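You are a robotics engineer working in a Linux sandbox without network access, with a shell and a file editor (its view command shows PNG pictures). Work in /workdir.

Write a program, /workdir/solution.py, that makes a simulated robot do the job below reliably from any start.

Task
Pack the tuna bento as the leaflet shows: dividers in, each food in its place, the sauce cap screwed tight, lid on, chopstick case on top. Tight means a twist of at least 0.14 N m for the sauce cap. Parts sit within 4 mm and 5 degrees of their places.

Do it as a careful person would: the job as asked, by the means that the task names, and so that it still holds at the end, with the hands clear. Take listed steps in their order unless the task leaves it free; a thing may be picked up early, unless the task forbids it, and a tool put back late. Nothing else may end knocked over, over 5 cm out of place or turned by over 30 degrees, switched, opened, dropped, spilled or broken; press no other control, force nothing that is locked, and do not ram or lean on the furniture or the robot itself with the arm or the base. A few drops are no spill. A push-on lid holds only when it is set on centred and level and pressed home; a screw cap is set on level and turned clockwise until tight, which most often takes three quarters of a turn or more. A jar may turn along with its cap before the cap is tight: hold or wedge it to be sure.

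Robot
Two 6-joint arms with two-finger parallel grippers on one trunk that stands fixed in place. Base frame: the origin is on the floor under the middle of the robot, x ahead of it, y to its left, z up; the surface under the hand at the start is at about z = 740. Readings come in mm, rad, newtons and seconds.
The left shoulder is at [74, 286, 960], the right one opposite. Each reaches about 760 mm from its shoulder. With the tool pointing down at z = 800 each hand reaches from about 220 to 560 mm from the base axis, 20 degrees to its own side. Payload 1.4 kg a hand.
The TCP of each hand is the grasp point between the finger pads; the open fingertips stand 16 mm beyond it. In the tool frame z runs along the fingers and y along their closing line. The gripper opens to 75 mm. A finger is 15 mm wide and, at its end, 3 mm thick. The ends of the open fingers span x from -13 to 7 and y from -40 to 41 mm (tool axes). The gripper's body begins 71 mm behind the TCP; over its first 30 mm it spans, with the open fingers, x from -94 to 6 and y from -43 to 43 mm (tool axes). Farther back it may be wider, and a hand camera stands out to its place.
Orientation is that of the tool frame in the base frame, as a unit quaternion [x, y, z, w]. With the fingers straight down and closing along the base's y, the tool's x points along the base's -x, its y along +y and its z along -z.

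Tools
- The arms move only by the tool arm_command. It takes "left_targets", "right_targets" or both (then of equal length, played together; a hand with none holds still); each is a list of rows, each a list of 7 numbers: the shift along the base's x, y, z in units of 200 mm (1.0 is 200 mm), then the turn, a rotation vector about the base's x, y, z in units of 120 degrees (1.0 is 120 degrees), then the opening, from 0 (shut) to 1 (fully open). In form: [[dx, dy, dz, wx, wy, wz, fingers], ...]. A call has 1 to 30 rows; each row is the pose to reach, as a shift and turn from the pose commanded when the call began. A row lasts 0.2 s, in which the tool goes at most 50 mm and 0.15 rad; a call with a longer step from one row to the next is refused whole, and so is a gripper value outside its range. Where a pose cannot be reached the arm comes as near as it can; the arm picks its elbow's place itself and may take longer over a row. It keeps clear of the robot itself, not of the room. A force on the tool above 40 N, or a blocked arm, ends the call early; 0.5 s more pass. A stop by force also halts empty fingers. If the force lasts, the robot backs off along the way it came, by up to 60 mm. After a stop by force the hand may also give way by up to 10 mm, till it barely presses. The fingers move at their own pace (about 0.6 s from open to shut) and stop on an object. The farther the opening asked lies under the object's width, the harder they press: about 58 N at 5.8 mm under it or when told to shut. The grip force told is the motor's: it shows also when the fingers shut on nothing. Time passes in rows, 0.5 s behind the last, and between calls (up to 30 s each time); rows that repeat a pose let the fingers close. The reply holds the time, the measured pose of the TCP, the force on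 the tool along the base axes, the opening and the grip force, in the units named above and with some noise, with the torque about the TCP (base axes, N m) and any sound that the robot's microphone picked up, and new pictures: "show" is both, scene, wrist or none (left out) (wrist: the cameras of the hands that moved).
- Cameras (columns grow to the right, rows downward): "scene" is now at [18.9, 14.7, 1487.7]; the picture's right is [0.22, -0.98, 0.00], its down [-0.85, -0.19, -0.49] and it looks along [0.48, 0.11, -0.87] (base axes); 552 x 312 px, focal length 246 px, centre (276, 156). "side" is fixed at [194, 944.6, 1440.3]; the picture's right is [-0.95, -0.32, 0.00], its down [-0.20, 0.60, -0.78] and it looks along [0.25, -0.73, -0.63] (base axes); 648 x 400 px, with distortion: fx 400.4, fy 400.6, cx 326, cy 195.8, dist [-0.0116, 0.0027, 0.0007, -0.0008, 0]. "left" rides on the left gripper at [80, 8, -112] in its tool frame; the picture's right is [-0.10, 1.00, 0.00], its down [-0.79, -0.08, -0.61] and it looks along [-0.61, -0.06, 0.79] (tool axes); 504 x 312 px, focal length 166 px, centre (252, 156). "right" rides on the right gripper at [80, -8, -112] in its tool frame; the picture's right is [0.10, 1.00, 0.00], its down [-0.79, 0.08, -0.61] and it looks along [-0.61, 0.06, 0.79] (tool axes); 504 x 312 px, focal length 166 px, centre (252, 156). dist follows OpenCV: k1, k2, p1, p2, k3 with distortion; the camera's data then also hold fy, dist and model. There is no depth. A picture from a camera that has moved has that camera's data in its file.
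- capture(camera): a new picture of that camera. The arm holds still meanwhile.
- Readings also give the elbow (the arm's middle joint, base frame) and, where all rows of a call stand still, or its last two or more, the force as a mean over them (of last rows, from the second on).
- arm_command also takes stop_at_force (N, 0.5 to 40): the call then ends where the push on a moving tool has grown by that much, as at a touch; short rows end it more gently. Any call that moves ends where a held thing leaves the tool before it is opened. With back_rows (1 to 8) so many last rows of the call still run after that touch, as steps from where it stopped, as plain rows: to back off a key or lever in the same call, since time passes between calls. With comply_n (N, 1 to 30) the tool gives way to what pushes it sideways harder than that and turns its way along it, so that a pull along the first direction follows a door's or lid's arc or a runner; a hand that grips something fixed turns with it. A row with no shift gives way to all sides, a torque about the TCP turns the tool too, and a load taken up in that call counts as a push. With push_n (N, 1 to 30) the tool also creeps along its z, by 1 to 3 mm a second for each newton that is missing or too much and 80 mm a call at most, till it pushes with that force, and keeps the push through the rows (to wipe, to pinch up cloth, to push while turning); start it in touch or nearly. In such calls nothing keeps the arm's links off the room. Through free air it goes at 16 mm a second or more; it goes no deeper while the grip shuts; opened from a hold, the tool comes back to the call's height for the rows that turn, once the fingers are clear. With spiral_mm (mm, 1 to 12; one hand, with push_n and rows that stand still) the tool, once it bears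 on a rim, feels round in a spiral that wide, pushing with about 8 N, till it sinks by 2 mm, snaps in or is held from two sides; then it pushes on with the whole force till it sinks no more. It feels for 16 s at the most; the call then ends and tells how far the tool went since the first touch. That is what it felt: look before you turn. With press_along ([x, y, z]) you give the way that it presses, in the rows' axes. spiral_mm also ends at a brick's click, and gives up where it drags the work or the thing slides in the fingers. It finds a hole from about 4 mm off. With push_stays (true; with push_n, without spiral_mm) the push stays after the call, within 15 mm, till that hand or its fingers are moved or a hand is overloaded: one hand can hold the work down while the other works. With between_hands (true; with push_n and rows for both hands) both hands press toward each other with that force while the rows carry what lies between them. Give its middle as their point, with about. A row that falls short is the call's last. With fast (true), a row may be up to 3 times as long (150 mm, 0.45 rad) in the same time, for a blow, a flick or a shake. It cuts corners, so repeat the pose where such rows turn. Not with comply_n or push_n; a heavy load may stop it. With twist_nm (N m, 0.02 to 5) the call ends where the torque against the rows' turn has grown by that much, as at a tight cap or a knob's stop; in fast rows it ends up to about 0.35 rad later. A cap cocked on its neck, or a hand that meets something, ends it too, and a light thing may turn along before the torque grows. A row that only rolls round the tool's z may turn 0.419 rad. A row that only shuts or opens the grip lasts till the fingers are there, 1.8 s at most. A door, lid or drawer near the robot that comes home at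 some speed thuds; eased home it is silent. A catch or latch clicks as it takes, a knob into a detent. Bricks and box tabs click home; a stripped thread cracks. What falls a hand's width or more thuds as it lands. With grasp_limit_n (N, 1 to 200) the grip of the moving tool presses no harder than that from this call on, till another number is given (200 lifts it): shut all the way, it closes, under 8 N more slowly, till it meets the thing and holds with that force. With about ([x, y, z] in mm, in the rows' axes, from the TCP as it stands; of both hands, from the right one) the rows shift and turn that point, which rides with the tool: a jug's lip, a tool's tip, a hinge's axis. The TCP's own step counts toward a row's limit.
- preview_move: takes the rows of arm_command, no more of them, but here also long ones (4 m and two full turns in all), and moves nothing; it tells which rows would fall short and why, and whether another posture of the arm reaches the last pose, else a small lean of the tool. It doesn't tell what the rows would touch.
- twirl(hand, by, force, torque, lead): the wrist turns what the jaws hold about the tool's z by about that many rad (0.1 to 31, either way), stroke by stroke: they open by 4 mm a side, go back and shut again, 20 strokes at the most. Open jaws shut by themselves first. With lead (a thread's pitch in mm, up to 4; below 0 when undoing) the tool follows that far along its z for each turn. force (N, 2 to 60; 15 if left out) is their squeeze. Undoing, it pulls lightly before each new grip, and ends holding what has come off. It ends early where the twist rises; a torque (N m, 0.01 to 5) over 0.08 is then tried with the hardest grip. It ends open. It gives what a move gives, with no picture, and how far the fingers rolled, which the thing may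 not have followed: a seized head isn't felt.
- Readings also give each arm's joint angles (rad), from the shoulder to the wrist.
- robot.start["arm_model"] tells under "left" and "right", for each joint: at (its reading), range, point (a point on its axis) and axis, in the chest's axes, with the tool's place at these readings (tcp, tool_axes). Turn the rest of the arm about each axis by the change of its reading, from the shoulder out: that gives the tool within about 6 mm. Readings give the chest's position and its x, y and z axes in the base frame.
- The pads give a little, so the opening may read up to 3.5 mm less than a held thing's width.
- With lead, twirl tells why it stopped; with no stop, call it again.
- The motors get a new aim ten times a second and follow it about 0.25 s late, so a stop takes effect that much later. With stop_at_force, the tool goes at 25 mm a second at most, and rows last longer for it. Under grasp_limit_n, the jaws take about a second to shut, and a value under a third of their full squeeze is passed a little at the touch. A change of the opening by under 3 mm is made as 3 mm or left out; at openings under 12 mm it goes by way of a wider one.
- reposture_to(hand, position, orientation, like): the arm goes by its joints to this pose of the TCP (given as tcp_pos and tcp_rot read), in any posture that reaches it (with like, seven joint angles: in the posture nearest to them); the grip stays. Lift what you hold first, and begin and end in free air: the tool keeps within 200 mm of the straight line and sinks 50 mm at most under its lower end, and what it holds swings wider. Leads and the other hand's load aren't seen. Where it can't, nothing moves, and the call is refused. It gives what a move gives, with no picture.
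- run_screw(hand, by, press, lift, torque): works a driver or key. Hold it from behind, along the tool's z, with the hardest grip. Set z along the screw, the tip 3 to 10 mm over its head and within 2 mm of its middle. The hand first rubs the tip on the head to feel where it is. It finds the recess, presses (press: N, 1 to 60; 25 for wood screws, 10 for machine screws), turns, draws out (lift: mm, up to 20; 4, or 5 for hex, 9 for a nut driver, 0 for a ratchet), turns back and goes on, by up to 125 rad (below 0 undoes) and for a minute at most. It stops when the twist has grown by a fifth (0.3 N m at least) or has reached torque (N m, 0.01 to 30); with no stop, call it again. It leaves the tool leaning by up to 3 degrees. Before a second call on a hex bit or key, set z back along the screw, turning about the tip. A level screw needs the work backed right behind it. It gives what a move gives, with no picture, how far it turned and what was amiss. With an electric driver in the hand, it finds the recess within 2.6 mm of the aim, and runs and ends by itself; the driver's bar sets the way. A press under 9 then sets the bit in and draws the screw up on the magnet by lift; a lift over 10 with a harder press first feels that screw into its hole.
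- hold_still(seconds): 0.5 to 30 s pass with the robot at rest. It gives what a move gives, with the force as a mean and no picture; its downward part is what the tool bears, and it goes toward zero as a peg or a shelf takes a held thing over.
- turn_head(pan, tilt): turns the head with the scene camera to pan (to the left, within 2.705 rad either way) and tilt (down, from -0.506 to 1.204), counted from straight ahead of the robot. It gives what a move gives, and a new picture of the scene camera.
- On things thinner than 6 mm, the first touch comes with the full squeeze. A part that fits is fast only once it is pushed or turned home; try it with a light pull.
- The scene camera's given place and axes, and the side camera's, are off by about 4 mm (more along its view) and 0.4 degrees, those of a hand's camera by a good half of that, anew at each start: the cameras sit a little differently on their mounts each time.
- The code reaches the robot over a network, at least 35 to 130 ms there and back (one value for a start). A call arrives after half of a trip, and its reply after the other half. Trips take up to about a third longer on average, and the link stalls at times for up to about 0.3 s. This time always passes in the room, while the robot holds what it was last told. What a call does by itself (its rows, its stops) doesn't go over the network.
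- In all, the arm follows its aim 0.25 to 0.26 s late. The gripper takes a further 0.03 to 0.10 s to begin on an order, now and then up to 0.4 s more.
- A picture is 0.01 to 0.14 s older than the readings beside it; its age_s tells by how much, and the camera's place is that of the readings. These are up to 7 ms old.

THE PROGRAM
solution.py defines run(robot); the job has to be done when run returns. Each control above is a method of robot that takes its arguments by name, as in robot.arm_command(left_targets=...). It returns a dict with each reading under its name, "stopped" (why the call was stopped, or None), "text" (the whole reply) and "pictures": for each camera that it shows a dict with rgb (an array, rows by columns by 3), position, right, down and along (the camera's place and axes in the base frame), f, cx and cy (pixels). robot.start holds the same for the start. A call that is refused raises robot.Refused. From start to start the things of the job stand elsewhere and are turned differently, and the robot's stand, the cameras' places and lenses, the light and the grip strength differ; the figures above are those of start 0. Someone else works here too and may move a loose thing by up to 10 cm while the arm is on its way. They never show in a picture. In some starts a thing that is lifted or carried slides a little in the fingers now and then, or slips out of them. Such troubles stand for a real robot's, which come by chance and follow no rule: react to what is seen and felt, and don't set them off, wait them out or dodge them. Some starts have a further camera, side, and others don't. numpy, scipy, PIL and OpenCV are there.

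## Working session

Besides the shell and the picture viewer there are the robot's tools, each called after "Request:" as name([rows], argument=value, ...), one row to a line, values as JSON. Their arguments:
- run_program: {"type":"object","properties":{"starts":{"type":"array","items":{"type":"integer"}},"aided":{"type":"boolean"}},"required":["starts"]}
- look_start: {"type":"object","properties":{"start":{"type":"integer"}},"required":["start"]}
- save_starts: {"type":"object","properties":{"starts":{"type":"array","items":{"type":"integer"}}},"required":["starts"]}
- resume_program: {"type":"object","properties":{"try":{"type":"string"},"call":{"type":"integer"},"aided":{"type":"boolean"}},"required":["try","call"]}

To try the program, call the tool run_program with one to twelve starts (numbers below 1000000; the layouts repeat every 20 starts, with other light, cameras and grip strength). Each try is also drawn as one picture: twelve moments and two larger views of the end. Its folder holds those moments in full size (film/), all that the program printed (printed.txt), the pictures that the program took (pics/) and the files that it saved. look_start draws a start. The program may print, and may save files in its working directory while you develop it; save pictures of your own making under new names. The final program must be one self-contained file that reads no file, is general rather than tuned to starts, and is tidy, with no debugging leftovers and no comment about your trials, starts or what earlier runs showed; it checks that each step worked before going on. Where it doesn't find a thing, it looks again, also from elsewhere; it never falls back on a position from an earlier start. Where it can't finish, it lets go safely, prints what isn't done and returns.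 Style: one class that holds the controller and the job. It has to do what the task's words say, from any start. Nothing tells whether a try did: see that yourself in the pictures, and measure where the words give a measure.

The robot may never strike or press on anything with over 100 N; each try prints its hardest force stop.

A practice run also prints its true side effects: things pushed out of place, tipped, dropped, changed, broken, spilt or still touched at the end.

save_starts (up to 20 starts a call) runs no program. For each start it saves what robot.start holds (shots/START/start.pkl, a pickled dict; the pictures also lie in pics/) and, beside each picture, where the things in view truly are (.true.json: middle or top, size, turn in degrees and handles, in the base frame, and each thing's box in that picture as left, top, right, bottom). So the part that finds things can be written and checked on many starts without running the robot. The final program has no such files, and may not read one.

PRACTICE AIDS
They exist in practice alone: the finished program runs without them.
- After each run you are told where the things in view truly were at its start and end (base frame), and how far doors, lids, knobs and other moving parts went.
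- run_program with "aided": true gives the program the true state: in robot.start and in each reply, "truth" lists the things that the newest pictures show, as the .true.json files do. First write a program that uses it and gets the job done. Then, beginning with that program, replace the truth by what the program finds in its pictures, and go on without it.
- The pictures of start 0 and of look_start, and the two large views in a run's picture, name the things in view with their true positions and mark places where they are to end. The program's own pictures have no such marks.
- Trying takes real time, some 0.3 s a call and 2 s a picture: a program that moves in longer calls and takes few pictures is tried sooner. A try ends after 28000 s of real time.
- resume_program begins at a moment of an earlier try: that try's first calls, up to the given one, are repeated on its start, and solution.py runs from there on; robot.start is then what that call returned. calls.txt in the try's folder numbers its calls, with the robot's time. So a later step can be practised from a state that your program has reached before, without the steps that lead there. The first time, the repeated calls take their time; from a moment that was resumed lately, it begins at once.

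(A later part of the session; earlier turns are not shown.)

```bash
cd /workdir; cat src/40_job.py
```

```text
    # ------------------------------------------------------------ putting things in their places

    def sits(self, thing):
        return thing.seated and not thing.doubtful

    def misfit(self, thing):
        """How far a thing in the box is from its place: sideways, in height, and by tilt or turn in degrees."""
        off = inv(thing.place) @ thing.pose
        turned = abs(wrap(yaw_of(off), thing.shape.period)) if thing.shape.period else 0
        return np.array([norm(off[:2, 3]), abs(off[2, 3]), max(tilt_of(off), turned) / DEG])

    def overhead(self, thing):
        """The tool's pose that has the camera straight over the thing, and shows it and most of the box."""
        heading, pitch, height = grid(np.arange(24) * np.pi / 12, [0.15, 0.35], [222, 250])
        tools = (shift(*self.where(thing)[:2, 3], BOARD_Z + height + 20 * (thing is self.case))
                 @ turn(2, heading) @ turn(1, pitch) @ FLIP @ shift(*-CAMERA_MOUNT['left'][:3, 3]))
        rim = carry(self.where(self.box), corner_points(self.box.shape, 20))
        shows = in_sight('left', tools, rim[rim[:, 2] > BOARD_Z + 30]).mean(1)
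        if thing is self.case:
            shows += 2 * in_sight('left', tools, carry(self.where(thing), corner_points(thing.shape, 60))).all(1)
        way = abs(self.rough_joints('left', tools) - self.arms['left'].q) @ [1, 1, 1, 1, 1, 0.3]
        costs = self.awkwardness('left', tools) + 0.4 * way - 3 * shows
        return tools[np.argmin(costs + (15 - self.clearance(tools, self.bulk('left', 75))).clip(0))]

    def inspect(self, things):
        """Looks straight down on each of these things in the box, and judges whether it is in its place.

        One that was found there before is judged a little more mildly.
        """
        for thing in things:
            self.reach('left', self.overhead(thing), 75)
            view = self.look('left', [self.box])
            self.check_dividers(view)
            flat = self.where(self.box) @ shift(*thing.pose[:2, 3], thing.place[2, 3]) @ turn(2, yaw_of(thing.pose))
            seen, contrast = centre_on(view, thing.shape, inv(self.camera(view)) @ flat)
            if contrast > 0.115 and thing.kind not in ('pot', 'case'):
                self.assume(thing, self.camera(view) @ seen, self.spread(thing, flat, 0.4, 0.3, 0.005, 0.012), 'box')
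            else:
                self.loosen(thing, 2, 2.5 if thing is self.case else 0.3, 0.01, 1.5 / thing.shape.half.max())
                thing.doubtful = thing.tumbled = not self.confirm(view, thing)
            limits = [6, 3, 6] if thing.kind == 'pot' else [3.3, 5.5, 3.9] if thing.seated else [2.8, 5.5, 3.2]
            thing.seated = (self.misfit(thing) < limits).all()

    def check_dividers(self, view):
        """Only their joints hold the short dividers, so a push may swivel them."""
        for divider in self.dividers[1:] * (self.box.kind == 'divided box'):
            angle = swivel(view, inv(self.camera(view)) @ self.where(self.box) @ divider.place)
            if abs(angle) > 3.5 * DEG and divider.tries < 3:
                divider.pose, divider.seated = divider.place @ turn(2, angle), False

    def square_up(self, divider):
        """Takes a swivelled divider by the top of one end and turns it back, then checks on what stands beside it."""
        self.unload('left')
        grips = turn(2, np.array([0, np.pi])) @ shift(-62, 0, 27) @ FLIP
        tools = self.where(self.box) @ np.array([[divider.pose], [divider.place]]) @ grips
        room = self.clearance(tools, hand_points(20), [divider])
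        grip = grips[np.argmin((self.awkwardness('left', tools) + 0.3 * (6 - room).clip(0)).sum(0))]
        at = lambda pose, up: self.where(self.box) @ shift(z=up) @ pose @ grip
        divider.tries += 1
        self.reach('left', at(divider.pose, HOVER), 20)
        self.look('left', [self.box])
        for up in (16, 0):
            self.approach('left', at(divider.pose, up), 30)
            self.aim('left', lambda: at(divider.pose, up), [self.box], FINE * 1.3)
        self.fingers('left', 0, grasp_limit_n=15)
        self.approach('left', at(divider.place, 0), 10)
        self.aim('left', lambda: at(divider.place, 0), [self.box])
        self.fingers('left', 16)
        self.withdraw('left')
        divider.pose, divider.seated = divider.place, True
        self.inspect([thing for thing in self.packed if thing.shape.small and self.sits(thing)])

    def leeway(self, thing, goal, reach, heights):
        """The goal, shifted along the box by up to this much to where the thing has most room on its way down."""
        steps = np.linspace(-reach, reach, 17)
        poses = self.where(self.box) @ shift(steps, 0, np.array(heights)[:, None]) @ goal
        room = distances(carry(poses, corner_points(thing.shape)), self.solids([thing], floor=False)).min((0, 2))
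        return shift(steps[np.argmax(np.minimum(room, 9) - 0.1 * abs(steps))]) @ goal

    def come_over(self, thing, goal, up, tolerance=FINE):
        """Brings the load to this height over its goal in the box, and aims it there."""
        self.reach('left', self.over('left', goal, 'box', max(up + 10, 62)))
        view = self.look_at_load('left', [self.box])
        self.look_round(view, (self.where(self.box) @ goal)[:3, 3], [thing])
        self.approach('left', self.over('left', goal, 'box', up))
        self.aim('left', lambda: self.over('left', goal, 'box', up), [self.box, thing], tolerance)

    def lay_in(self, thing, goal):
        """Sets a food, a cup or the pot on the floor of the box.  One that touches down early has slid in the fingers."""
        self.come_over(thing, self.leeway(thing, goal, 8, [8, 25, 42]), 40, FINE * [1, 1, 2, 1.5, 1.5, 1])
        self.approach('left', self.over('left', self.leeway(thing, goal, 8, [8, 25]), 'box', 9), 35)
        goal = self.leeway(thing, goal, 0.8, [8])
        self.look('left', others=[self.box])
        height = lambda: (self.where(thing) - self.where(self.box) @ goal)[2, 3]
        if height() < 14:
            self.settle('left', self.over('left', goal, 'box', 9), FINE * [1.3, 1.3, 3, 2, 2, 2], 3)
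            self.approach('left', self.over('left', goal, 'box', 2.5), 20)
        if height() > 12:
            thing.pose = inv(self.tool('left')) @ shift(z=-9) @ self.where(thing)
            self.withdraw('left')
            self.stand(thing)
            raise RuntimeError(f'the {thing.kind} does not get down to its place')
        up = height() if height() > 6 else 2.5
        self.aim('left', lambda: self.over('left', goal, 'box', up), [self.box], FINE * [0.9, 0.9, 1.5, 1.3, 1.3, 1])
        self.release('left', goal, 'box', 2)
        self.inspect([thing] + [other for other in self.packed if other.shape.small and self.sits(other)
                                and norm((other.place - thing.place)[:2, 3]) < 45])

    def offsets(self, thing, goal):
        """How far each corner of the load is from where it would be at the goal, along the goal's axes."""
        self.look_at_load('left', [self.box])
        corners = corner_points(thing.shape)
        return carry(inv(self.where(self.box) @ goal) @ self.where(thing), corners) - corners

    def work_in(self, divider, goal, up):
        """Lowers the divider to this height over its goal, or pushes it home if that is below 0.
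        Where it catches on a rib, both its ends are wiggled under a light push."""
        self.approach('left', self.over('left', goal, 'box', up), 25)
        for width in (4, 7, 10, None):
            top = self.offsets(divider, goal)[:, 2].max()
            if top < max(up + 5, 3.5):
                return
            if width is None:
                divider.misses += 1
                raise RuntimeError(f'the {divider.kind} does not go in')
            along, one, other = width * np.sin(np.outer([2, 1, 1.5], np.linspace(0, 4 * np.pi, 37)))
            poses = goal @ shift(along / 3, (one + other) / 2) @ turn(2, (one - other) / (2 * divider.shape.half[0]))
            self.follow('left', self.joints_for('left', self.over('left', poses, 'box', top - 9)))
            self.loosen(self.box, 1.5, 0, 0, 0.015)
            self.approach('left', self.over('left', goal, 'box', up), 25)

    def slot_in(self, divider, goal):
        if self.obscure(divider, 'left'):
            self.reach('left', shift(z=30) @ self.arms['left'].lifted)
            self.look_at_load('left')
        self.come_over(divider, goal, 52)
        self.approach('left', self.over('left', goal, 'box', 38), 25)
        self.aim('left', lambda: self.over('left', goal, 'box', 38), [self.box], FINE * [0.8, 0.6, 1, 1, 0.6, 0.4])
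        for up in (20, 6, -16):
            self.work_in(divider, goal, up)
        self.approach('left', self.over('left', goal, 'box', 0), 25)
        if abs(self.offsets(divider, goal)[:, 1]).max() > 4.5:
            raise RuntimeError(f'the {divider.kind} stands beside its slot')
        self.release('left', goal, 'box', 1)
        self.assume(divider, self.where(self.box) @ goal, np.diag(FINE**2) / 4, 'box')
        divider.seated = True
        if all(each.seated for each in self.dividers):
            self.box.kind, self.box.shape = 'divided box', SHAPES['divided box']

    def press_on(self, lid, goal):
        """The lid hides the rim and fits closely: one corner is hooked in first and draws the box into line."""
        corner, hinge = np.array([118.6, 83.1, -5]), unit(np.array([-118.6, 83.1, 0]))

        def hooked(tilt, along, up):
            pose = goal @ shift(*corner + [along, along, 0]) @ twist(np.r_[0, 0, 0, tilt * hinge]) @ shift(*-corner)
            return self.over('left', pose, 'box', up)

        self.reach('left', self.over('left', goal @ shift(-80 * np.sign(lid.pose[0, 0])), 'box', 62))
        self.look_at_load('left', [self.box])
        self.come_over(lid, goal, 55, FINE * 2)
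        self.approach('left', hooked(0.07, -3, 14))
        self.settle('left', hooked(0.07, -3, 14), FINE * [0.8, 0.8, 1, 0.5, 0.4, 0.4])
        for step in ((0.07, -3, -1), (0.07, 4, -1), (0, 4, -2), (0, 0, -6)):
            self.approach('left', hooked(*step), 15)
        self.play('left', [self.arms['left'].command] * 25, push_n=28, press_along=[0, 0, -1])
        self.regain_command('left')
        if (inv(self.where(self.box) @ goal) @ self.where(lid))[2, 3] > 2.5:
            raise RuntimeError('the lid does not go home')
        self.release('left', goal, 'box', 1)
        for thing in self.things:
            if thing.holder == 'box':
                thing.pose, thing.holder, thing.ignored = None, None, True
        self.box.kind, self.box.shape, self.packed = 'closed box', SHAPES['closed box'], []
        self.loosen(self.box, 3, 0, 0, 0.02)
        self.look('left', [self.box])

    def lay_on(self, case, goal):
        """One long edge of the case goes in between the rails first, and leans on one of them while the rest follows."""
        def rolled(angle, aside, up):
            pose = goal @ shift(0, side * (11 + aside), -9) @ turn(0, -side * angle) @ shift(0, -side * 11, 9)
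            return self.over('left', pose, 'box', up)

        side = np.sign((inv(self.where(self.box) @ goal) @ [60, 300, 960, 1])[1])
        self.come_over(case, goal, 26, FINE * 2)
        self.approach('left', rolled(0.25, -3.5, 17), 30)
        self.aim('left', lambda: rolled(0.25, -3.5, 17), [self.box], FINE * [1, 1.2, 1.2, 1.5, 0.7, 0.7], 2)
        for step in ((0.25, -3.5, 6.5), (0.25, 3, 6.5), (0, 3, 5), (0, 0, 1)):
            self.approach('left', rolled(*step), 15)
        self.release('left', goal, 'box', 1.5)
        self.inspect([case])

    # ------------------------------------------------------------ the sauce cap

    def stroke(self, goal):
        """The cap's poses, clockwise, through the longest turn that the wrist can make at this goal."""
        goals = shift(*goal[:3, 3]) @ turn(2, np.arange(0, 2 * np.pi, 0.1))
        tools = self.over('left', goals, 'box', 0)
        costs, roll = self.awkwardness('left', tools), inverse('left', tools)[:, 5]
        easy = [k for k in np.argsort(-roll) if costs[k] < max(1.6, costs.min() + 1)]
        arc = max(np.split(easy, np.flatnonzero(np.diff(roll[easy]) < -0.3) + 1), key=len)
        if len(arc) < 8:
            raise RuntimeError('the wrist cannot turn the cap there')
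        return goals[arc]

    def sees_pot(self, goal):
        """Holds the cap over its goal, so that the camera looks past it, and tells whether the pot stands below."""
        self.reach('left', self.over('left', goal, 'box', 62) @ shift(x=-25))
        view = self.look_at_load('left', [self.box])
        for spread in (2, 7):
            self.loosen(self.pot, spread)
            if self.confirm(view, self.pot):
                return True
        return False

    def set_on(self, arc):
        """Hooks the cap's skirt over the neck on one side, draws the pot into line with it, and levels it.
        Returns a short piece of the arc that begins there."""
        def hooked(tilt, aside, up):
            pose = shift(*(self.pot.pose - arc[0])[:2, 3]) @ arc[first] @ heading
            return self.over('left', pose @ shift(0, side * aside) @ turn(0, -side * tilt) @ inv(heading), 'box', up)

        heading = turn(2, yaw_of(inv(self.cap.pose) @ FLIP))
        first, side = grid(np.arange(max(len(arc) - 17, 1)), [-1, 1])
        tools = np.array([hooked(0.25, 5.5, 16), hooked(0.25, 5.5, 0), hooked(0, -5, -3)])
        hand = carry(tools, hand_points(self.arms['left'].width)[:, :3])
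        room = distances(hand, self.solids([self.cap, self.pot])).min((0, 2))
        best = np.argmin(self.awkwardness('left', tools).max(0) + 0.4 * (9 - room).clip(0) + 0.01 * first)
        first, side = first[best], side[best]
        self.reach('left', self.over('left', arc[first], 'box', 45))
        self.approach('left', hooked(0.25, 5.5, 16))
        self.aim('left', lambda: hooked(0.25, 5.5, 9), [self.box], FINE * [1, 1, 1, 2, 2, 3])
        for step in ((0.25, 5.5, 0), (0.25, -1, 0), (0, -1, -5)):
            self.approach('left', hooked(*step), 15)
        return arc[first:first + 18]

    def turn_down(self, arc):
        """Turns what the left hand holds along the arc, pressing so that the pot doesn't turn along too soon."""
        self.approach('left', self.over('left', arc[0], 'box', -22), 40)
        self.follow('left', self.joints_for('left', self.over('left', arc, 'box', -22)))
        self.approach('left', self.over('left', arc[-1], 'box', -3))
        self.withdraw('left', 65)

    def reshape_pot(self, kind):
        """The pot counts as one thing with its cap while that is on it."""
        pot = self.pot
        rise = shift(z=SHAPES[kind].half[2] - pot.shape.half[2])
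        pot.kind, pot.shape, pot.place = kind, SHAPES[kind], pot.place @ rise

    def close_pot(self):
        """Fetches the cap and turns it onto the pot's thread.  It has caught once the pot comes up with it."""
        cap, pot = self.cap, self.pot
< truncated lines 252-366 >
...t(other) < 80]
        if not any(self.stand(each) for each in [thing] + sorted(loose, key=apart)):
            thing.doubtful = thing.holder not in SIDE
            raise RuntimeError(f'no hand can take the {thing.kind}')

    def unload(self, hand):
        """Puts down what the hand holds at a free spot, or else where it was taken."""
        thing = self.held(hand)
        if thing is None or thing.shape.small and self.stand(thing):
            return
        way = None
        if not (thing.shape.small or thing is self.box or hand == 'right' or fallen(thing.kind, self.where(thing))):
            poses, costs = self.sidings(thing, [])
            way = self.plan(hand, thing, either_way(poses, costs))
        self.set_down(hand, thing.origin if way is None else way.goal)

    def shove(self, thing, poses, costs):
        """Carries a large thing to one of these poses."""
        goals = either_way(poses, costs)
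        way = self.plan('left', thing, goals, True)
        if way is None:
            thing.doubtful = thing.holder not in SIDE
            raise RuntimeError(f'the {thing.kind} cannot be moved')
        self.pick(thing, way)
        self.set_down('left', (self.plan('left', thing, goals) or way).goal)

    def raise_fallen(self, divider):
        """A fallen divider can only be taken by its edges.  The right hand does that and hands it over, for which
        the tool's y has to point to the divider's top.  If need be, the left hand first lays it ready."""
        pose = self.where(divider)
        if divider.holder != 'right':
            goals = lambda grip: (pose[None], np.inf if grip.held[2, 1] < 0 else 0)
            way = self.plan('right', divider, goals, bound=3 + 3 * divider.tries)
            if way is None:
                divider.tries += 1
                poses, costs = self.sidings(divider, [])
                poses, costs = np.r_[poses, poses @ turn(2, np.pi)] @ shift(z=-14.5), np.r_[costs, costs]
                tools = poses @ shift(62, 0, np.array([[14], [70]])) @ FLIP
                costs = 3 * costs + self.awkwardness('right', tools).sum(0).clip(0, 20)
                lying = turn(2, np.arctan2(*pose[:2, 2])) @ shift(*-pose[:3, 3]) @ pose
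                return self.shove(divider, poses @ shift(z=abs(pose[2, :3]) @ divider.shape.half - 2.5) @ lying, costs)
            self.pick(divider, way)
        return self.hand_over(divider)

    def hand_over(self, divider):
        """The right hand holds the divider out about upright, and the left one takes it from above by its other half."""
        anchors, figures = handles(divider.kind, np.eye(4))
        pose = min(grip_poses(anchors, figures, np.zeros((len(anchors), 5)))[0],
                   key=lambda pose: (pose @ CAMERA_MOUNT['left'])[0, 3] * inv(divider.pose)[0, 3])
        x, y, yaw, roll = grid(np.arange(270, 451, 30), np.arange(-90, 151, 30), np.arange(36) * np.pi / 18, [-0.35, 0, 0.35])
        spots = shift(x, y, BOARD_Z + 150) @ turn(2, yaw) @ turn(0, roll)
        costs = abs(roll) + 2 * self.in_box(carry(spots, corner_points(divider.shape, 60))).any(1)
        for back in (0, 100):
            costs += self.awkwardness('left', backed(spots @ pose, back))
            costs += self.awkwardness('right', spots @ inv(divider.pose) @ shift(z=-0.6 * back))
        if np.isinf(costs.min()):
            self.unload('right')
            raise RuntimeError(f'the {divider.kind} cannot be handed over')
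        spot = spots[np.argmin(costs)]
        self.reach('right', spot @ inv(divider.pose))
        self.reach('left', backed(spot @ pose, 100), 25)
        self.loosen(divider, 2, 2, 0.02, 0.02)
        grip = SimpleNamespace(pose=pose, held=pose, width=5, opening=25)
        try:
            self.take(divider, SimpleNamespace(hand='left', grip=grip))
        except RuntimeError:
            self.withdraw('left', 90)
            raise
        self.fingers('right', 55)
        self.slide('right', self.tool('right') @ shift(z=-60))
        self.withdraw('left', 40)
        self.arms['left'].lifted = self.tool('left')
        self.loosen(divider, 3, 2, 0.04, 0.01)
        self.look_at_load('left')

    def place_box(self):
        """One step towards having the box where the left hand reaches all of it; True once it is there."""
        self.unload('left')
        self.clear_doubts([self.box, self.lid, self.case])
        poses = self.flat_poses(self.box, np.arange(-150, 360, 15))
        poses = np.r_[[self.where(self.box)], poses[norm(poses[:, :2, 3] - [60, 300], axis=1) < 490]]
        points, movable = self.footprint(self.box, poses), [self.lid, self.case]
        room = distances(points, self.solids([self.box] + movable, floor=False)).min(1)
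        in_way = np.array([distances(points, [(self.where(thing), thing.shape.half, 0)]).min(1) < 10 for thing in movable])
        costs = self.box_costs(poses) + (self.beyond_board(points).max(1) + 5).clip(0) / 12
        costs[0], in_way[:, 0] = costs[0] - 1.2, False
        costs[1:] += (np.where(room > 22, (35 - room).clip(0) / 15, np.inf) + [1.0, 0.6] @ in_way)[1:]
        options = []
        for k in np.argsort(costs)[:25]:
            if all(costs[k] < option[0] for option in options):
                extra, taken = self.clearing(poses[k], [thing for thing, hit in zip(movable, in_way[:, k]) if hit])
                options.append((costs[k] + 0.4 * extra, k, taken))
        _, best, taken = min(options, key=lambda option: option[0])
        if len(taken) > 1:
            thing, _ = taken.pop(1)
            self.shove(thing, *self.sidings(thing, taken))
        elif best:
            good = (costs < costs[best] + 0.5) & ~in_way.any(0) & (np.arange(len(poses)) > 0)
            self.shove(self.box, poses[good], 3 * (costs[good] - costs[best]))
        self.box_cost = self.box_costs(poses[best][None])[0]
        return not best

    def drag_box(self):
        """Slides the box with its contents back into easier reach, if there is a free way."""
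        box, start = self.box, self.where(self.box)
        x, y, yaw = grid(np.arange(-120, 121, 15), np.arange(-120, 121, 15), np.arange(-4, 5) * 0.2)
        on_way = lambda share, k: shift(share * x[k], share * y[k]) @ start @ turn(2, share * yaw[k])
        poses, solids = on_way(1, slice(None)), self.solids([box], floor=False)
        costs = self.box_costs(poses) + (self.beyond_board(self.footprint(box, poses)).max(1) + 5).clip(0) / 12
        costs += 0.004 * np.hypot(x, y) + 0.5 * abs(yaw)
        now = self.box_costs(start[None])[0]
        some = np.flatnonzero(costs < now - 0.5)
        needed = min(distances(self.footprint(box, start), solids).min() - 1, 12)
        for share in (1, 0.75, 0.5, 0.25):
            some = some[distances(self.footprint(box, on_way(share, some)), solids).min(1) > needed]
        way = self.plan('left', box, lambda grip: (poses[some], 3 * costs[some]), True) if len(some) else None
        if way is not None:
            self.take(box, way)
            self.slide('left', self.over('left', way.goal, None, 1), 30)
            self.leave('left', way.goal)
        self.box_cost = self.box_costs(self.where(box)[None])[0]

    def face_fan(self):
        """Turns the box's frame so that its front is the wall with the gold fan."""
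        x, z = grid(np.r_[-12:13:4, -60:-39:4, 40:61:4], np.arange(-2, 11, 3))
        towards = np.sign((inv(self.box.pose) @ [60, 300, 0, 1])[1])
        points = carry(self.box.pose, np.c_[x, np.full(len(x), 88.5 * towards), z])
        tools, shows = self.outlooks('left', points, (810, 930), 30000)
        eyes = (tools @ CAMERA_MOUNT['left'])[:, :3, 3]
        rays = eyes - points.mean(0)
        worth = shows.all(1) * towards * (rays @ self.box.pose[:3, 1]) / norm(rays, axis=1)**2
        for k in np.argsort(-worth)[:min(60, (worth > 0).sum())]:
            clear = self.clearance(tools[k], self.bulk('left', 75)) > 20
            if clear and not hidden(eyes[k], points, self.blocks(without=[self.box])).any():
                self.reach('left', tools[k], 75)
                view = self.look('left', [self.box])
                pixels = project(view, carry(inv(self.camera(view)), points))
                if look_up(view, pixels)[1].mean() > 0.9:
                    gold = cv2.remap(view.colour, *pixels.T[:, None].astype(np.float32), cv2.INTER_LINEAR)[0, :, 1]
                    fan = np.median(gold[abs(x) < 20]) - np.median(gold[abs(x) > 20]) > 25
                    self.front = turn(2, np.pi * (fan == (towards > 0)))
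                    return True
        return False

    # ------------------------------------------------------------ the job

    def clear_doubts(self, needed):
        """Finds the needed things, and then whatever else the hands might run into unawares."""
        for thing in needed:
            self.locate(thing)
        for thing in self.things:
            if not thing.ignored:
                with suppress(RuntimeError):
                    self.locate(thing)

    def fetch(self, thing):
        """Takes the thing with the left hand, fit for its place; or else brings it nearer and returns None.
        One that has failed to go in twice is put down and taken anew."""
        for hand in SIDE:
            if self.held(hand) is not thing or thing.misses > 1:
                self.unload(hand)
        self.clear_doubts([self.box, thing])
        strayed = self.box.shape.lined and self.box_costs(self.where(self.box)[None])[0] > self.box_cost + 1.5
        if strayed and (thing.shape.small or thing.holder != 'left'):
            self.unload('left')
            return self.drag_box()
        if thing in self.dividers and (thing.holder == 'right' or fallen(thing.kind, self.where(thing))):
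            return self.raise_fallen(thing)
        bound = (2.5 if thing is self.lid else 5) + 3 * max(thing.tries - thing.shape.small, 0)
        way = self.plan('left', thing, self.seats(thing), not thing.shape.small, bound)
        thing.tries += way is None
        if way is not None and not thing.ambiguous:
            self.pick(thing, way)
            thing.tries = 0
            return inv(self.where(self.box)) @ (self.plan('left', thing, self.seats(thing)) or way).goal
        if thing.shape.small:
            self.stage(thing)
        elif thing.holder == 'left' or thing not in self.dividers:
            self.shove(thing, *self.sidings(thing, []))
        else:
            thing.doubtful = thing.tumbled = thing.tries > 2
        return None

    def fill(self):
        """One step for the first of the things packed so far that isn't in its place; True once they all are."""
        self.clear_doubts([self.box] + self.packed)
        thing = next((thing for thing in self.packed if not self.sits(thing)), None)
        if thing in self.dividers and self.box.kind == 'divided box':
            self.square_up(thing)
            return False
        loose = thing and thing.holder == 'box' and not thing.ambiguous and (thing.shape.small or thing is self.case)
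        if loose and (self.misfit(thing) < [7, 4, 10]).all():
            self.unload('left')
            self.inspect([thing])
        goal = self.fetch(thing) if thing and not self.sits(thing) else None
        if goal is not None:
            fit = {'long divider': self.slot_in, 'short divider': self.slot_in, 'lid': self.press_on, 'case': self.lay_on}
            fit.get(thing.kind, self.lay_in)(thing, goal)
        return all(map(self.sits, self.packed))

    def attempt(self, name, step, *arguments):
        """Repeats a step until it reports success, backing off after each setback."""
        for _ in range(20):
            try:
                if step(*arguments):
                    return
            except RuntimeError as setback:
                print(f'{name}: {setback}')
                self.back_off()
        raise RuntimeError(f'{name} did not succeed')

    def back_off(self):
        """Lifts the hands off the work.  A large thing may have swung in the fingers, so it is lifted further."""
        for hand in SIDE:
            thing = self.held(hand)
            large = thing is not None and not thing.shape.small
            if self.tool(hand)[2, 3] < BOARD_Z + 85 + 30 * large:
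                with suppress(RuntimeError):
                    self.withdraw(hand, HOVER + 35 * large)
                if large:
                    self.cov[np.ix_(thing.rows, thing.rows)] += 16 * self.arms[hand].sliding

    def pack(self, kind):
        """Puts all things of a kind in their places, the nearest first."""
        for x, y, yaw in PLACES[kind]:
            free = [thing for thing in self.things if thing.kind == kind and thing.place is None]
            thing = max(free, key=lambda thing: -1e3 if thing.pose is None else self.where(thing)[1, 3] - self.where(thing)[0, 3])
            z = LID_Z if thing is self.lid else self.box_level() - BOARD_Z - 27.5 + thing.shape.half[2]
            thing.place = self.front @ shift(x, y, z) @ turn(2, yaw * DEG)
            self.packed.append(thing)
            self.attempt(f'placing the {kind}', self.fill)

    def check_over(self):
        self.inspect([thing for thing in self.packed if thing.shape.small and self.sits(thing)])
        return self.fill()

    def steps(self):
        """The leaflet's steps, each with what it achieves."""
        def packing(*kinds):
            return lambda: [self.pack(kind) for kind in kinds]

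        return [('finding the things', self.survey),
                ('setting the box ready', lambda: self.attempt('moving the box', self.place_box)),
                ('fitting the dividers', packing('long divider', 'short divider')),
                ('finding the front of the box', lambda: self.attempt('looking for the fan', self.face_fan)),
                ('filling the back row', packing('tuna', 'omelette', 'rice ball')),
                ('filling the front row', packing('ginger cup', 'bean cup', 'roll', 'pot')),
                ('screwing the cap tight', lambda: self.attempt('sealing the pot', self.seal_pot)),
                ('checking the filling', lambda: self.attempt('checking the filling', self.check_over)),
                ('pressing the lid on', packing('lid')),
                ('laying the chopstick case on top', packing('case'))]

    def clear_hands(self):
        """Puts down whatever is held and takes both hands away from the work."""
        for hand in SIDE:
            with suppress(RuntimeError, self.robot.Refused):
                self.unload(hand)
            with suppress(RuntimeError, self.robot.Refused):
                self.back_off()
                self.travel(hand, PARKED[hand], 75)

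    def work(self):
        steps = self.steps()
        try:
            while steps:
                steps[0][1]()
                steps.pop(0)
            print('The bento is packed.')
        except Exception as trouble:
            print(f'Giving up: {trouble}. Not done: ' + '; '.join(name for name, _ in steps) + '.')
        self.clear_hands()
```

```bash
cd /workdir; sed -n '319,400p' runs/051_start486/calls.txt | cut -c1-200; ls runs/051_start486 | head -30
```

```text
319 582.6 s arm_command
320 584.8 s arm_command
321 591.5 s arm_command
322 597.2 s arm_command
323 597.3 s capture
324 598.9 s arm_command
325 599.0 s capture
326 600.4 s arm_command
327 601.5 s arm_command
328 602.7 s arm_command
329 603.9 s arm_command
330 605.0 s arm_command
331 606.2 s arm_command
332 606.3 s capture
333 608.3 s arm_command
334 608.4 s capture
335 615.2 s arm_command
336 618.8 s arm_command
337 618.8 s capture
338 620.8 s arm_command
339 621.6 s arm_command
340 622.9 s arm_command
341 624.3 s arm_command
342 626.3 s arm_command
343 626.3 s capture
344 628.4 s arm_command
345 631.3 s arm_command
346 631.3 s capture
347 633.1 s arm_command
348 633.2 s capture
349 634.8 s arm_command
350 634.9 s capture
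351 636.1 s arm_command
352 636.8 s arm_command
353 636.9 s capture
354 640.0 s arm_command
355 642.0 s arm_command
356 648.8 s arm_command
357 651.5 s arm_command
358 651.6 s capture
359 653.2 s arm_command
360 653.3 s capture
361 654.5 s arm_command
362 655.6 s arm_command
363 656.8 s arm_command
364 658.0 s arm_command
365 659.1 s arm_command
366 660.3 s arm_command
367 661.1 s arm_command
368 661.1 s capture
369 662.4 s arm_command
370 663.5 s arm_command
371 664.7 s arm_command
372 665.9 s arm_command
373 667.0 s arm_command
374 668.2 s arm_command
375 669.0 s arm_command
376 669.0 s capture
377 671.1 s arm_command
378 671.1 s capture
379 672.3 s arm_command
380 673.5 s arm_command
381 674.6 s arm_command
382 675.4 s arm_command
383 677.0 s arm_command
384 677.0 s capture
385 678.2 s arm_command
386 679.4 s arm_command
387 680.5 s arm_command
388 681.3 s arm_command
389 681.4 s capture
390 682.7 s arm_command
391 686.2 s arm_command
392 686.2 s capture
393 688.6 s arm_command
394 688.7 s capture
395 691.3 s arm_command
396 691.4 s capture
397 696.8 s arm_command
398 696.9 s capture
399 701.0 s arm_command
400 701.1 s capture
box.stamp
box.state
calls.pkl
calls.txt
dividers.stamp
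dividers.state
fan.stamp
fan.state
film
film.png
log.txt
obs.pkl
pics
printed.txt
solution.py
survey.stamp
survey.state
```

```bash
cd /workdir; cat tmp/v4.py | head -40; python tmp/v4.py 051_486:323 051_486:325 051_486:332 051_486:337 051_486:343 051_486:358 051_486:368 051_486:384 051_486:392
```

```text
"""v4.py [-kK] [-cX,Y,W,H] RUN_S:N[:cam] ... -> raw pictures, zoomed"""
from ob import *
k=next((float(a[2:]) for a in sys.argv if a[:2]=='-k'),1); c=next(([int(x) for x in a[2:].split(',')] for a in sys.argv if a[:2]=='-c'),[0,0,504,312]); ims=[]
for a in sys.argv[1:]:
    if a[0]=='-': continue
    r,n,*cam=a.split(':'); F=files('runs/'+r.replace('_','_start'),(cam or ['left'])[0]); n=max(m for m in F if m<=int(n))
    im=cv2.resize(cv2.imread(F[n])[c[1]:c[1]+c[3],c[0]:c[0]+c[2]],None,fx=k,fy=k,interpolation=cv2.INTER_CUBIC); cv2.putText(im,f'{r} {n}',(3,14),0,.5,(0,255,255),1); ims.append(im)
w=min(len(ims),max(1,1620//ims[0].shape[1]))
while len(ims)%w: ims.append(ims[0]*0)
cv2.imwrite('tmp/a.png',np.vstack([np.hstack(ims[j:j+w]) for j in range(0,len(ims),w)]))
```

View /workdir/tmp/a.png

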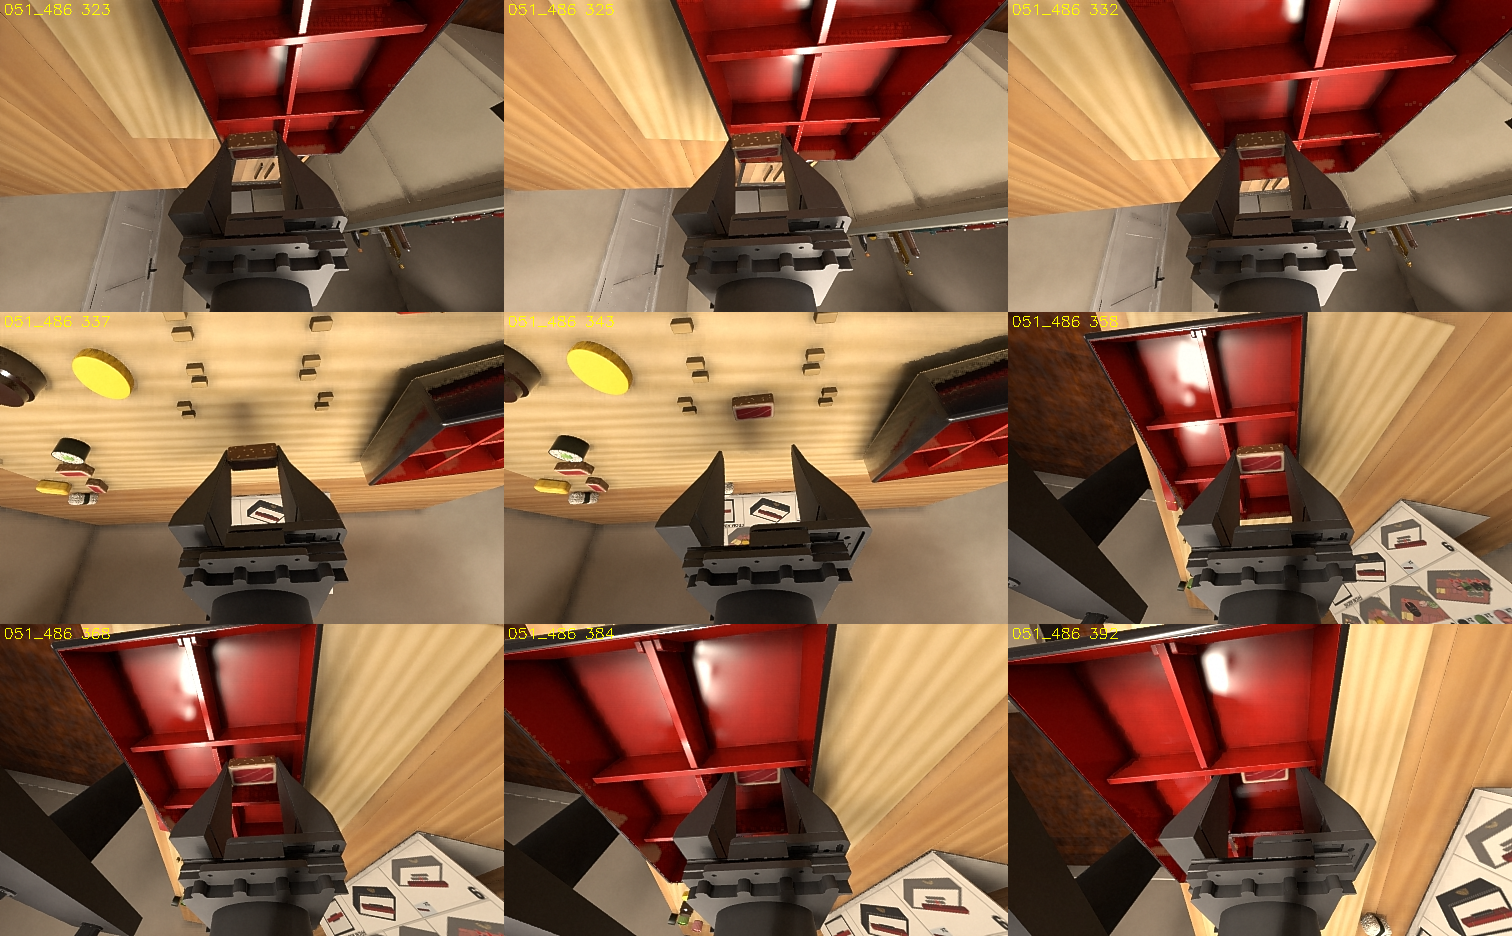

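```bash
cd /workdir; ./lg.sh 051_486 survey 45 | cut -c1-200; cat src/16_room.py; sed -n 252,366p src/40_job.py
```

```text
--- 051_486
[0] ===== survey
[19] see long divider FAILED 0.83 0.20
[30] see long divider FAILED 0.75 0.25
[34] table views
[56] ===== box
[63] see case FAILED 0.45 0.57
[63] see rice ball FAILED 0.01 0.55
[63] look for rice ball [694.2 30.6 754.5] 30 from 56 0.59 tilt 0
[70] see rice ball FAILED 0.72 0.89
[70] look for rice ball [ 664.5 -309.3 760.6] 30 from 63 0.54 tilt 14
[74] see roll FAILED -0.68 0.28
[74] see roll FAILED -0.34 0.37
[74] see roll FAILED -0.42 0.39
[74] see roll FAILED -0.22 0.30
[74] see roll FAILED -0.56 0.40
[74] see roll FAILED -0.20 0.39
[74] see roll FAILED -0.27 0.30
[74] see roll FAILED -0.22 0.37
[74] see roll FAILED 0.52 0.61
[74] see roll FAILED 0.15 0.53
[74] see roll FAILED 0.45 0.36
[74] see roll FAILED 0.21 0.36
[74] see roll FAILED 0.35 0.22
[74] see roll FAILED 0.19 0.47
[74] see roll FAILED 0.08 0.80
[74] see roll FAILED 0.06 0.68
[74] see roll FAILED 0.33 0.39
[74] see roll FAILED 0.17 0.35
[74] see roll FAILED -0.07 0.28
[74] see roll FAILED 0.49 0.37
[74] see roll FAILED 0.17 0.37
[74] see roll FAILED -0.06 0.41
[74] see roll FAILED 0.48 0.29
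[74] see roll FAILED -0.05 0.33
[74] see roll FAILED 0.32 0.25
[74] see roll FAILED -0.31 0.39
[74] see roll FAILED -0.27 0.36
[74] look for roll [ 297.2 -264.6 756. ] 30 from 70 0.62 tilt 90
[78] look for pot [378.7 -72.6 764.6] 30 from 74 0.47 tilt 0
[78] PICK lid left [621.7 500.8 759.3] tilt 0 tool tilt 30 askew 0 open 53/33 cost 0.6/2.5 -> [443.7 713.5 751. ] yaw 87 tilt 0
[87] grasp miss [ 0.4 -0.2 0.4 0.3 -0.2 0.1] width 35.0 force 29.2
[104] PICK case left [509.2 312.1 758.9] tilt 0 tool tilt 0 askew 0 open 42/22 cost 0.0/1.5 -> [364.5 326.9 759. ] yaw 87 tilt 0
[117] grasp miss [ 2.7 0.2 0.9 0.3 0.8 -0.1] width 21.4 force 22.4
[128] PICK box left [569.8 121.8 777.4] tilt 0 tool tilt 0 askew 0 open 25/5 cost 0.0/0.0 -> [488.8 410.9 777.5] yaw 102 tilt 0
[140] grasp miss [-0.1 0.7 -1.3 -0.4 -0.5 0.1] width 4.8 force 58.2
# ---------------------------------------------------------------- distances

def distances(points, solids):
    """Distance of each point from the nearest solid (pose, half sizes, corner radius), up to 60 mm."""
    flat = points.reshape(-1, 3).astype(np.float32)
    least, low, high = np.full(len(flat), 60.0), flat.min(0, initial=1e4), flat.max(0, initial=-1e4)
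    for pose, half, corner in solids:
        middle, extent = pose[:3, 3], abs(pose[:3, :3]) @ half + 60
        if (middle - extent < high).all() and (middle + extent > low).all():
            near = np.flatnonzero(abs(flat[:, 2] - middle[2]) < extent[2])
            near = near[(abs(flat[near, :2] - middle[:2]) < extent[:2]).all(1)]
            x, y, z = (abs((flat[near] - middle) @ pose[:3, :3]) - half + [corner, corner, 0]).T
            side = np.hypot(x.clip(0), y.clip(0)) + np.minimum(np.maximum(x, y), 0) - corner
            gap = np.hypot(side.clip(0), z.clip(0)) + np.minimum(np.maximum(side, z), 0)
            least[near] = np.minimum(least[near], gap)
    return least.reshape(points.shape[:-1])


def hand_points(opening, step=5):
    """Balls (x, y, z, radius) that stand for the hand, in the tool's frame."""
    fingers = finger_points(opening, step).reshape(-1, 3)
    return np.r_[np.c_[fingers, np.zeros(len(fingers))], np.c_[BODY_POINTS, np.full(len(BODY_POINTS), 8)]]


def opened(balls, openings):
    """The points of a shut hand's balls, with the fingers moved to each of these openings."""
    sides = np.repeat([1, -1, 0], [(len(balls) - len(BODY_POINTS)) // 2] * 2 + [len(BODY_POINTS)])
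    return balls[:, :3] + sides[:, None] * [0, 0.5, 0] * openings[..., None, None]


def corner_points(shape, step=12):
    """Points along the edges of the shape's bulk."""
    x, y, z = shape.half
    if not shape.period:
        angle, height = grid(np.arange(16) * np.pi / 8, [-z, z])
        return np.c_[x * np.cos(angle), x * np.sin(angle), height]
    points = np.c_[tuple(grid(*(np.linspace(-1, 1, int(2 * half / step) + 2) for half in shape.half)))]
    return points[(abs(points) == 1).sum(1) >= 2] * shape.half


def straight(start, goal, step, slow=True):
    """Poses along a straight way, at most step mm apart, closer together towards the end."""
    way = untwist(inv(start) @ goal)
    count = max(norm(way[:3]) / step, norm(way[3:]) * 250 / step, 1)
    share = np.linspace(0, 1, int(count) + 2)[1:]
    return start @ twist((share * (1.6 - 0.6 * share) if slow else share)[:, None] * way)


def in_sight(hand, tools, points):
    """Which points the hand's camera sees beside the open fingers, at each of the tool's poses."""
    seen = carry(inv(tools @ CAMERA_MOUNT[hand]), points)
    u, v = np.moveaxis(seen[..., :2] / seen[..., 2:].clip(1), -1, 0)
    return (abs(u) < 1.3) & (abs(v) < 0.8) & ((v < -0.22) | (abs(u) > 0.8 + v) | (abs(u) < 0.1) & (v < 0.1))


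        cap.place = shift(z=19.3) @ pot.place
        if self.fetch(cap) is None:
            return
        arc = self.stroke(cap.place)
        seen = self.sees_pot(arc[0])
        if seen and self.misfit(pot)[0] < 14:
            self.capping = True
            self.turn_down(self.set_on(arc))
        elif self.capping:
            self.reshape_pot('closed pot')
            self.assume(pot, self.where(cap) @ shift(z=-12), self.cov[np.ix_(cap.rows, cap.rows)], 'left')
            cap.pose, cap.holder, cap.ignored = None, None, True
            self.capping = pot.seated = False
            if not seen:
                self.reach('left', self.over('left', shift(z=-12) @ arc[0], 'box', 45))
                self.turn_down(shift(z=-12) @ arc)
        else:
            pot.doubtful = True

    def cap_came_off(self):
        cap, pot = self.cap, self.pot
        self.assume(cap, self.where(pot) @ shift(z=12), self.cov[np.ix_(pot.rows, pot.rows)], 'left')
        self.reshape_pot('pot')
        self.assume(pot, self.where(self.box) @ pot.place, np.diag(FINE**2), 'box')
        pot.doubtful = pot.tumbled = True
        raise RuntimeError('the pot does not hang on the cap')

    def seal_pot(self):
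        """One step towards having the pot in its place with the cap tight; True once it is so."""
        if self.pot.kind == 'closed pot' and not self.tight:
            self.tight = self.tighten()
        elif self.fill() and not self.tight:
            self.close_pot()
        return self.tight and all(map(self.sits, self.packed))

    def tighten(self):
        """Lifts the pot by its cap; the right hand holds it while the left one twists.  True once the cap is tight."""
        pot = self.pot
        if self.fetch(pot) is None:
            return False
        self.reach('left', forward('left', SHOWING))
        self.look_at_load('left')
        axis = shift(z=-12) @ turn(2, yaw_of(inv(pot.pose) @ FLIP)) @ FLIP
        body = self.where(pot) @ axis
        turned = lambda angle: body @ turn(2, angle) @ inv(axis) @ inv(pot.pose)
        grip = lambda back, lower=0: (self.where(pot) @ axis @ turn(2, -0.9) @ turn(1, -np.pi / 2)
                                      @ shift(2.5 + lower, 0, -9 - back))
        self.approach('left', turned(-0.8))
        self.travel('right', self.joints_for('right', grip(130)), 62)
        try:
            for back, lower in ((60, 0), (30, 0), (0, 0), (0, 3), (0, 6)):
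                self.approach('right', grip(back, lower))
                self.aim('right', lambda: grip(back, lower), [pot], FINE * (1.3 + back / 30), 2)
                if not back and self.hold_pot():
                    return self.twist_tight(turned)
            raise RuntimeError('the right hand does not find the pot under the cap')
        finally:
            self.fingers('right', 62)
            self.slide('right', self.tool('right') @ shift(z=-130), 90)

    def hold_pot(self):
        """Closes the right hand on the pot.  It opens again if it meets the cap, which is wider."""
        width = self.fingers('right', 0, grasp_limit_n=30)
        if width < 5:
            self.cap_came_off()
        if not 30 < width < 35.9:
            self.fingers('right', 62)
        return 30 < width < 35.9

    def twist_tight(self, turned):
        """Twists stroke by stroke, till the torque has stopped the wrist twice at about the same angle."""
        stops = 0
        for _ in range(14):
            start = untwist(inv(turned(0)) @ self.tool('left'))[5]
            path = self.joints_for('left', turned(np.arange(start + 0.02, 0.1, 0.02)[:28]))
            stopped = not self.follow('left', path, twist_nm=TIGHT)
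            now = untwist(inv(turned(0)) @ self.tool('left'))[5]
            stops = stops + 1 if stopped and (not stops or now - start < 0.2) else int(stopped)
            if stops == 2:
                return True
            if now > -0.3:
                self.fingers('right', 50)
                self.approach('left', turned(-0.8))
                if not self.hold_pot():
                    break
        return False

    # ------------------------------------------------------------ getting things within reach

    def stand(self, thing):
        """Moves a small thing to the board near the left hand: upright if that can be done, else half way there or
        as it lies.  Returns whether a hand could take it."""
        upward = lambda: resting_frame(thing.shape, self.where(thing))[:3, 2]
        aims = [(np.eye(3)[2], False, 0)] + [(np.eye(3)[0], False, 0)] * bool(upward()[2] < -0.5)
        best, bound = None, 22
        for up, rough, extra in aims + [(upward(), True, 1 if upward()[2] > 0.5 else 6)]:
            goals = self.stands(thing, up)
            for hand in SIDE if bound > 4 or not rough else ():
                way = self.plan(hand, thing, goals, rough, bound - extra)
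                if way is not None:
                    best, bound = (way, up), way.cost + extra
        if best is not None:
            way, up = best
            unsure = thing.kind == 'tuna' and abs(upward()[2]) < 0.5
            self.pick(thing, way)
            ways = [self.plan(way.hand, thing, self.stands(thing, each)) for each in (up, upward())]
            self.set_down(way.hand, (ways[0] or ways[1] or way).goal)
            if unsure:
                thing.doubtful = thing.tumbled = True
        return best is not None

    def stage(self, thing):
        """Brings a small thing within easy reach, or else a neighbour that is in the hand's way."""
        apart = lambda other: norm((self.where(other) - self.where(thing))[:3, 3])
        loose = [other for other in self.known([thing]) if other.shape.small and not other.seated and apart(other) < 80]
```

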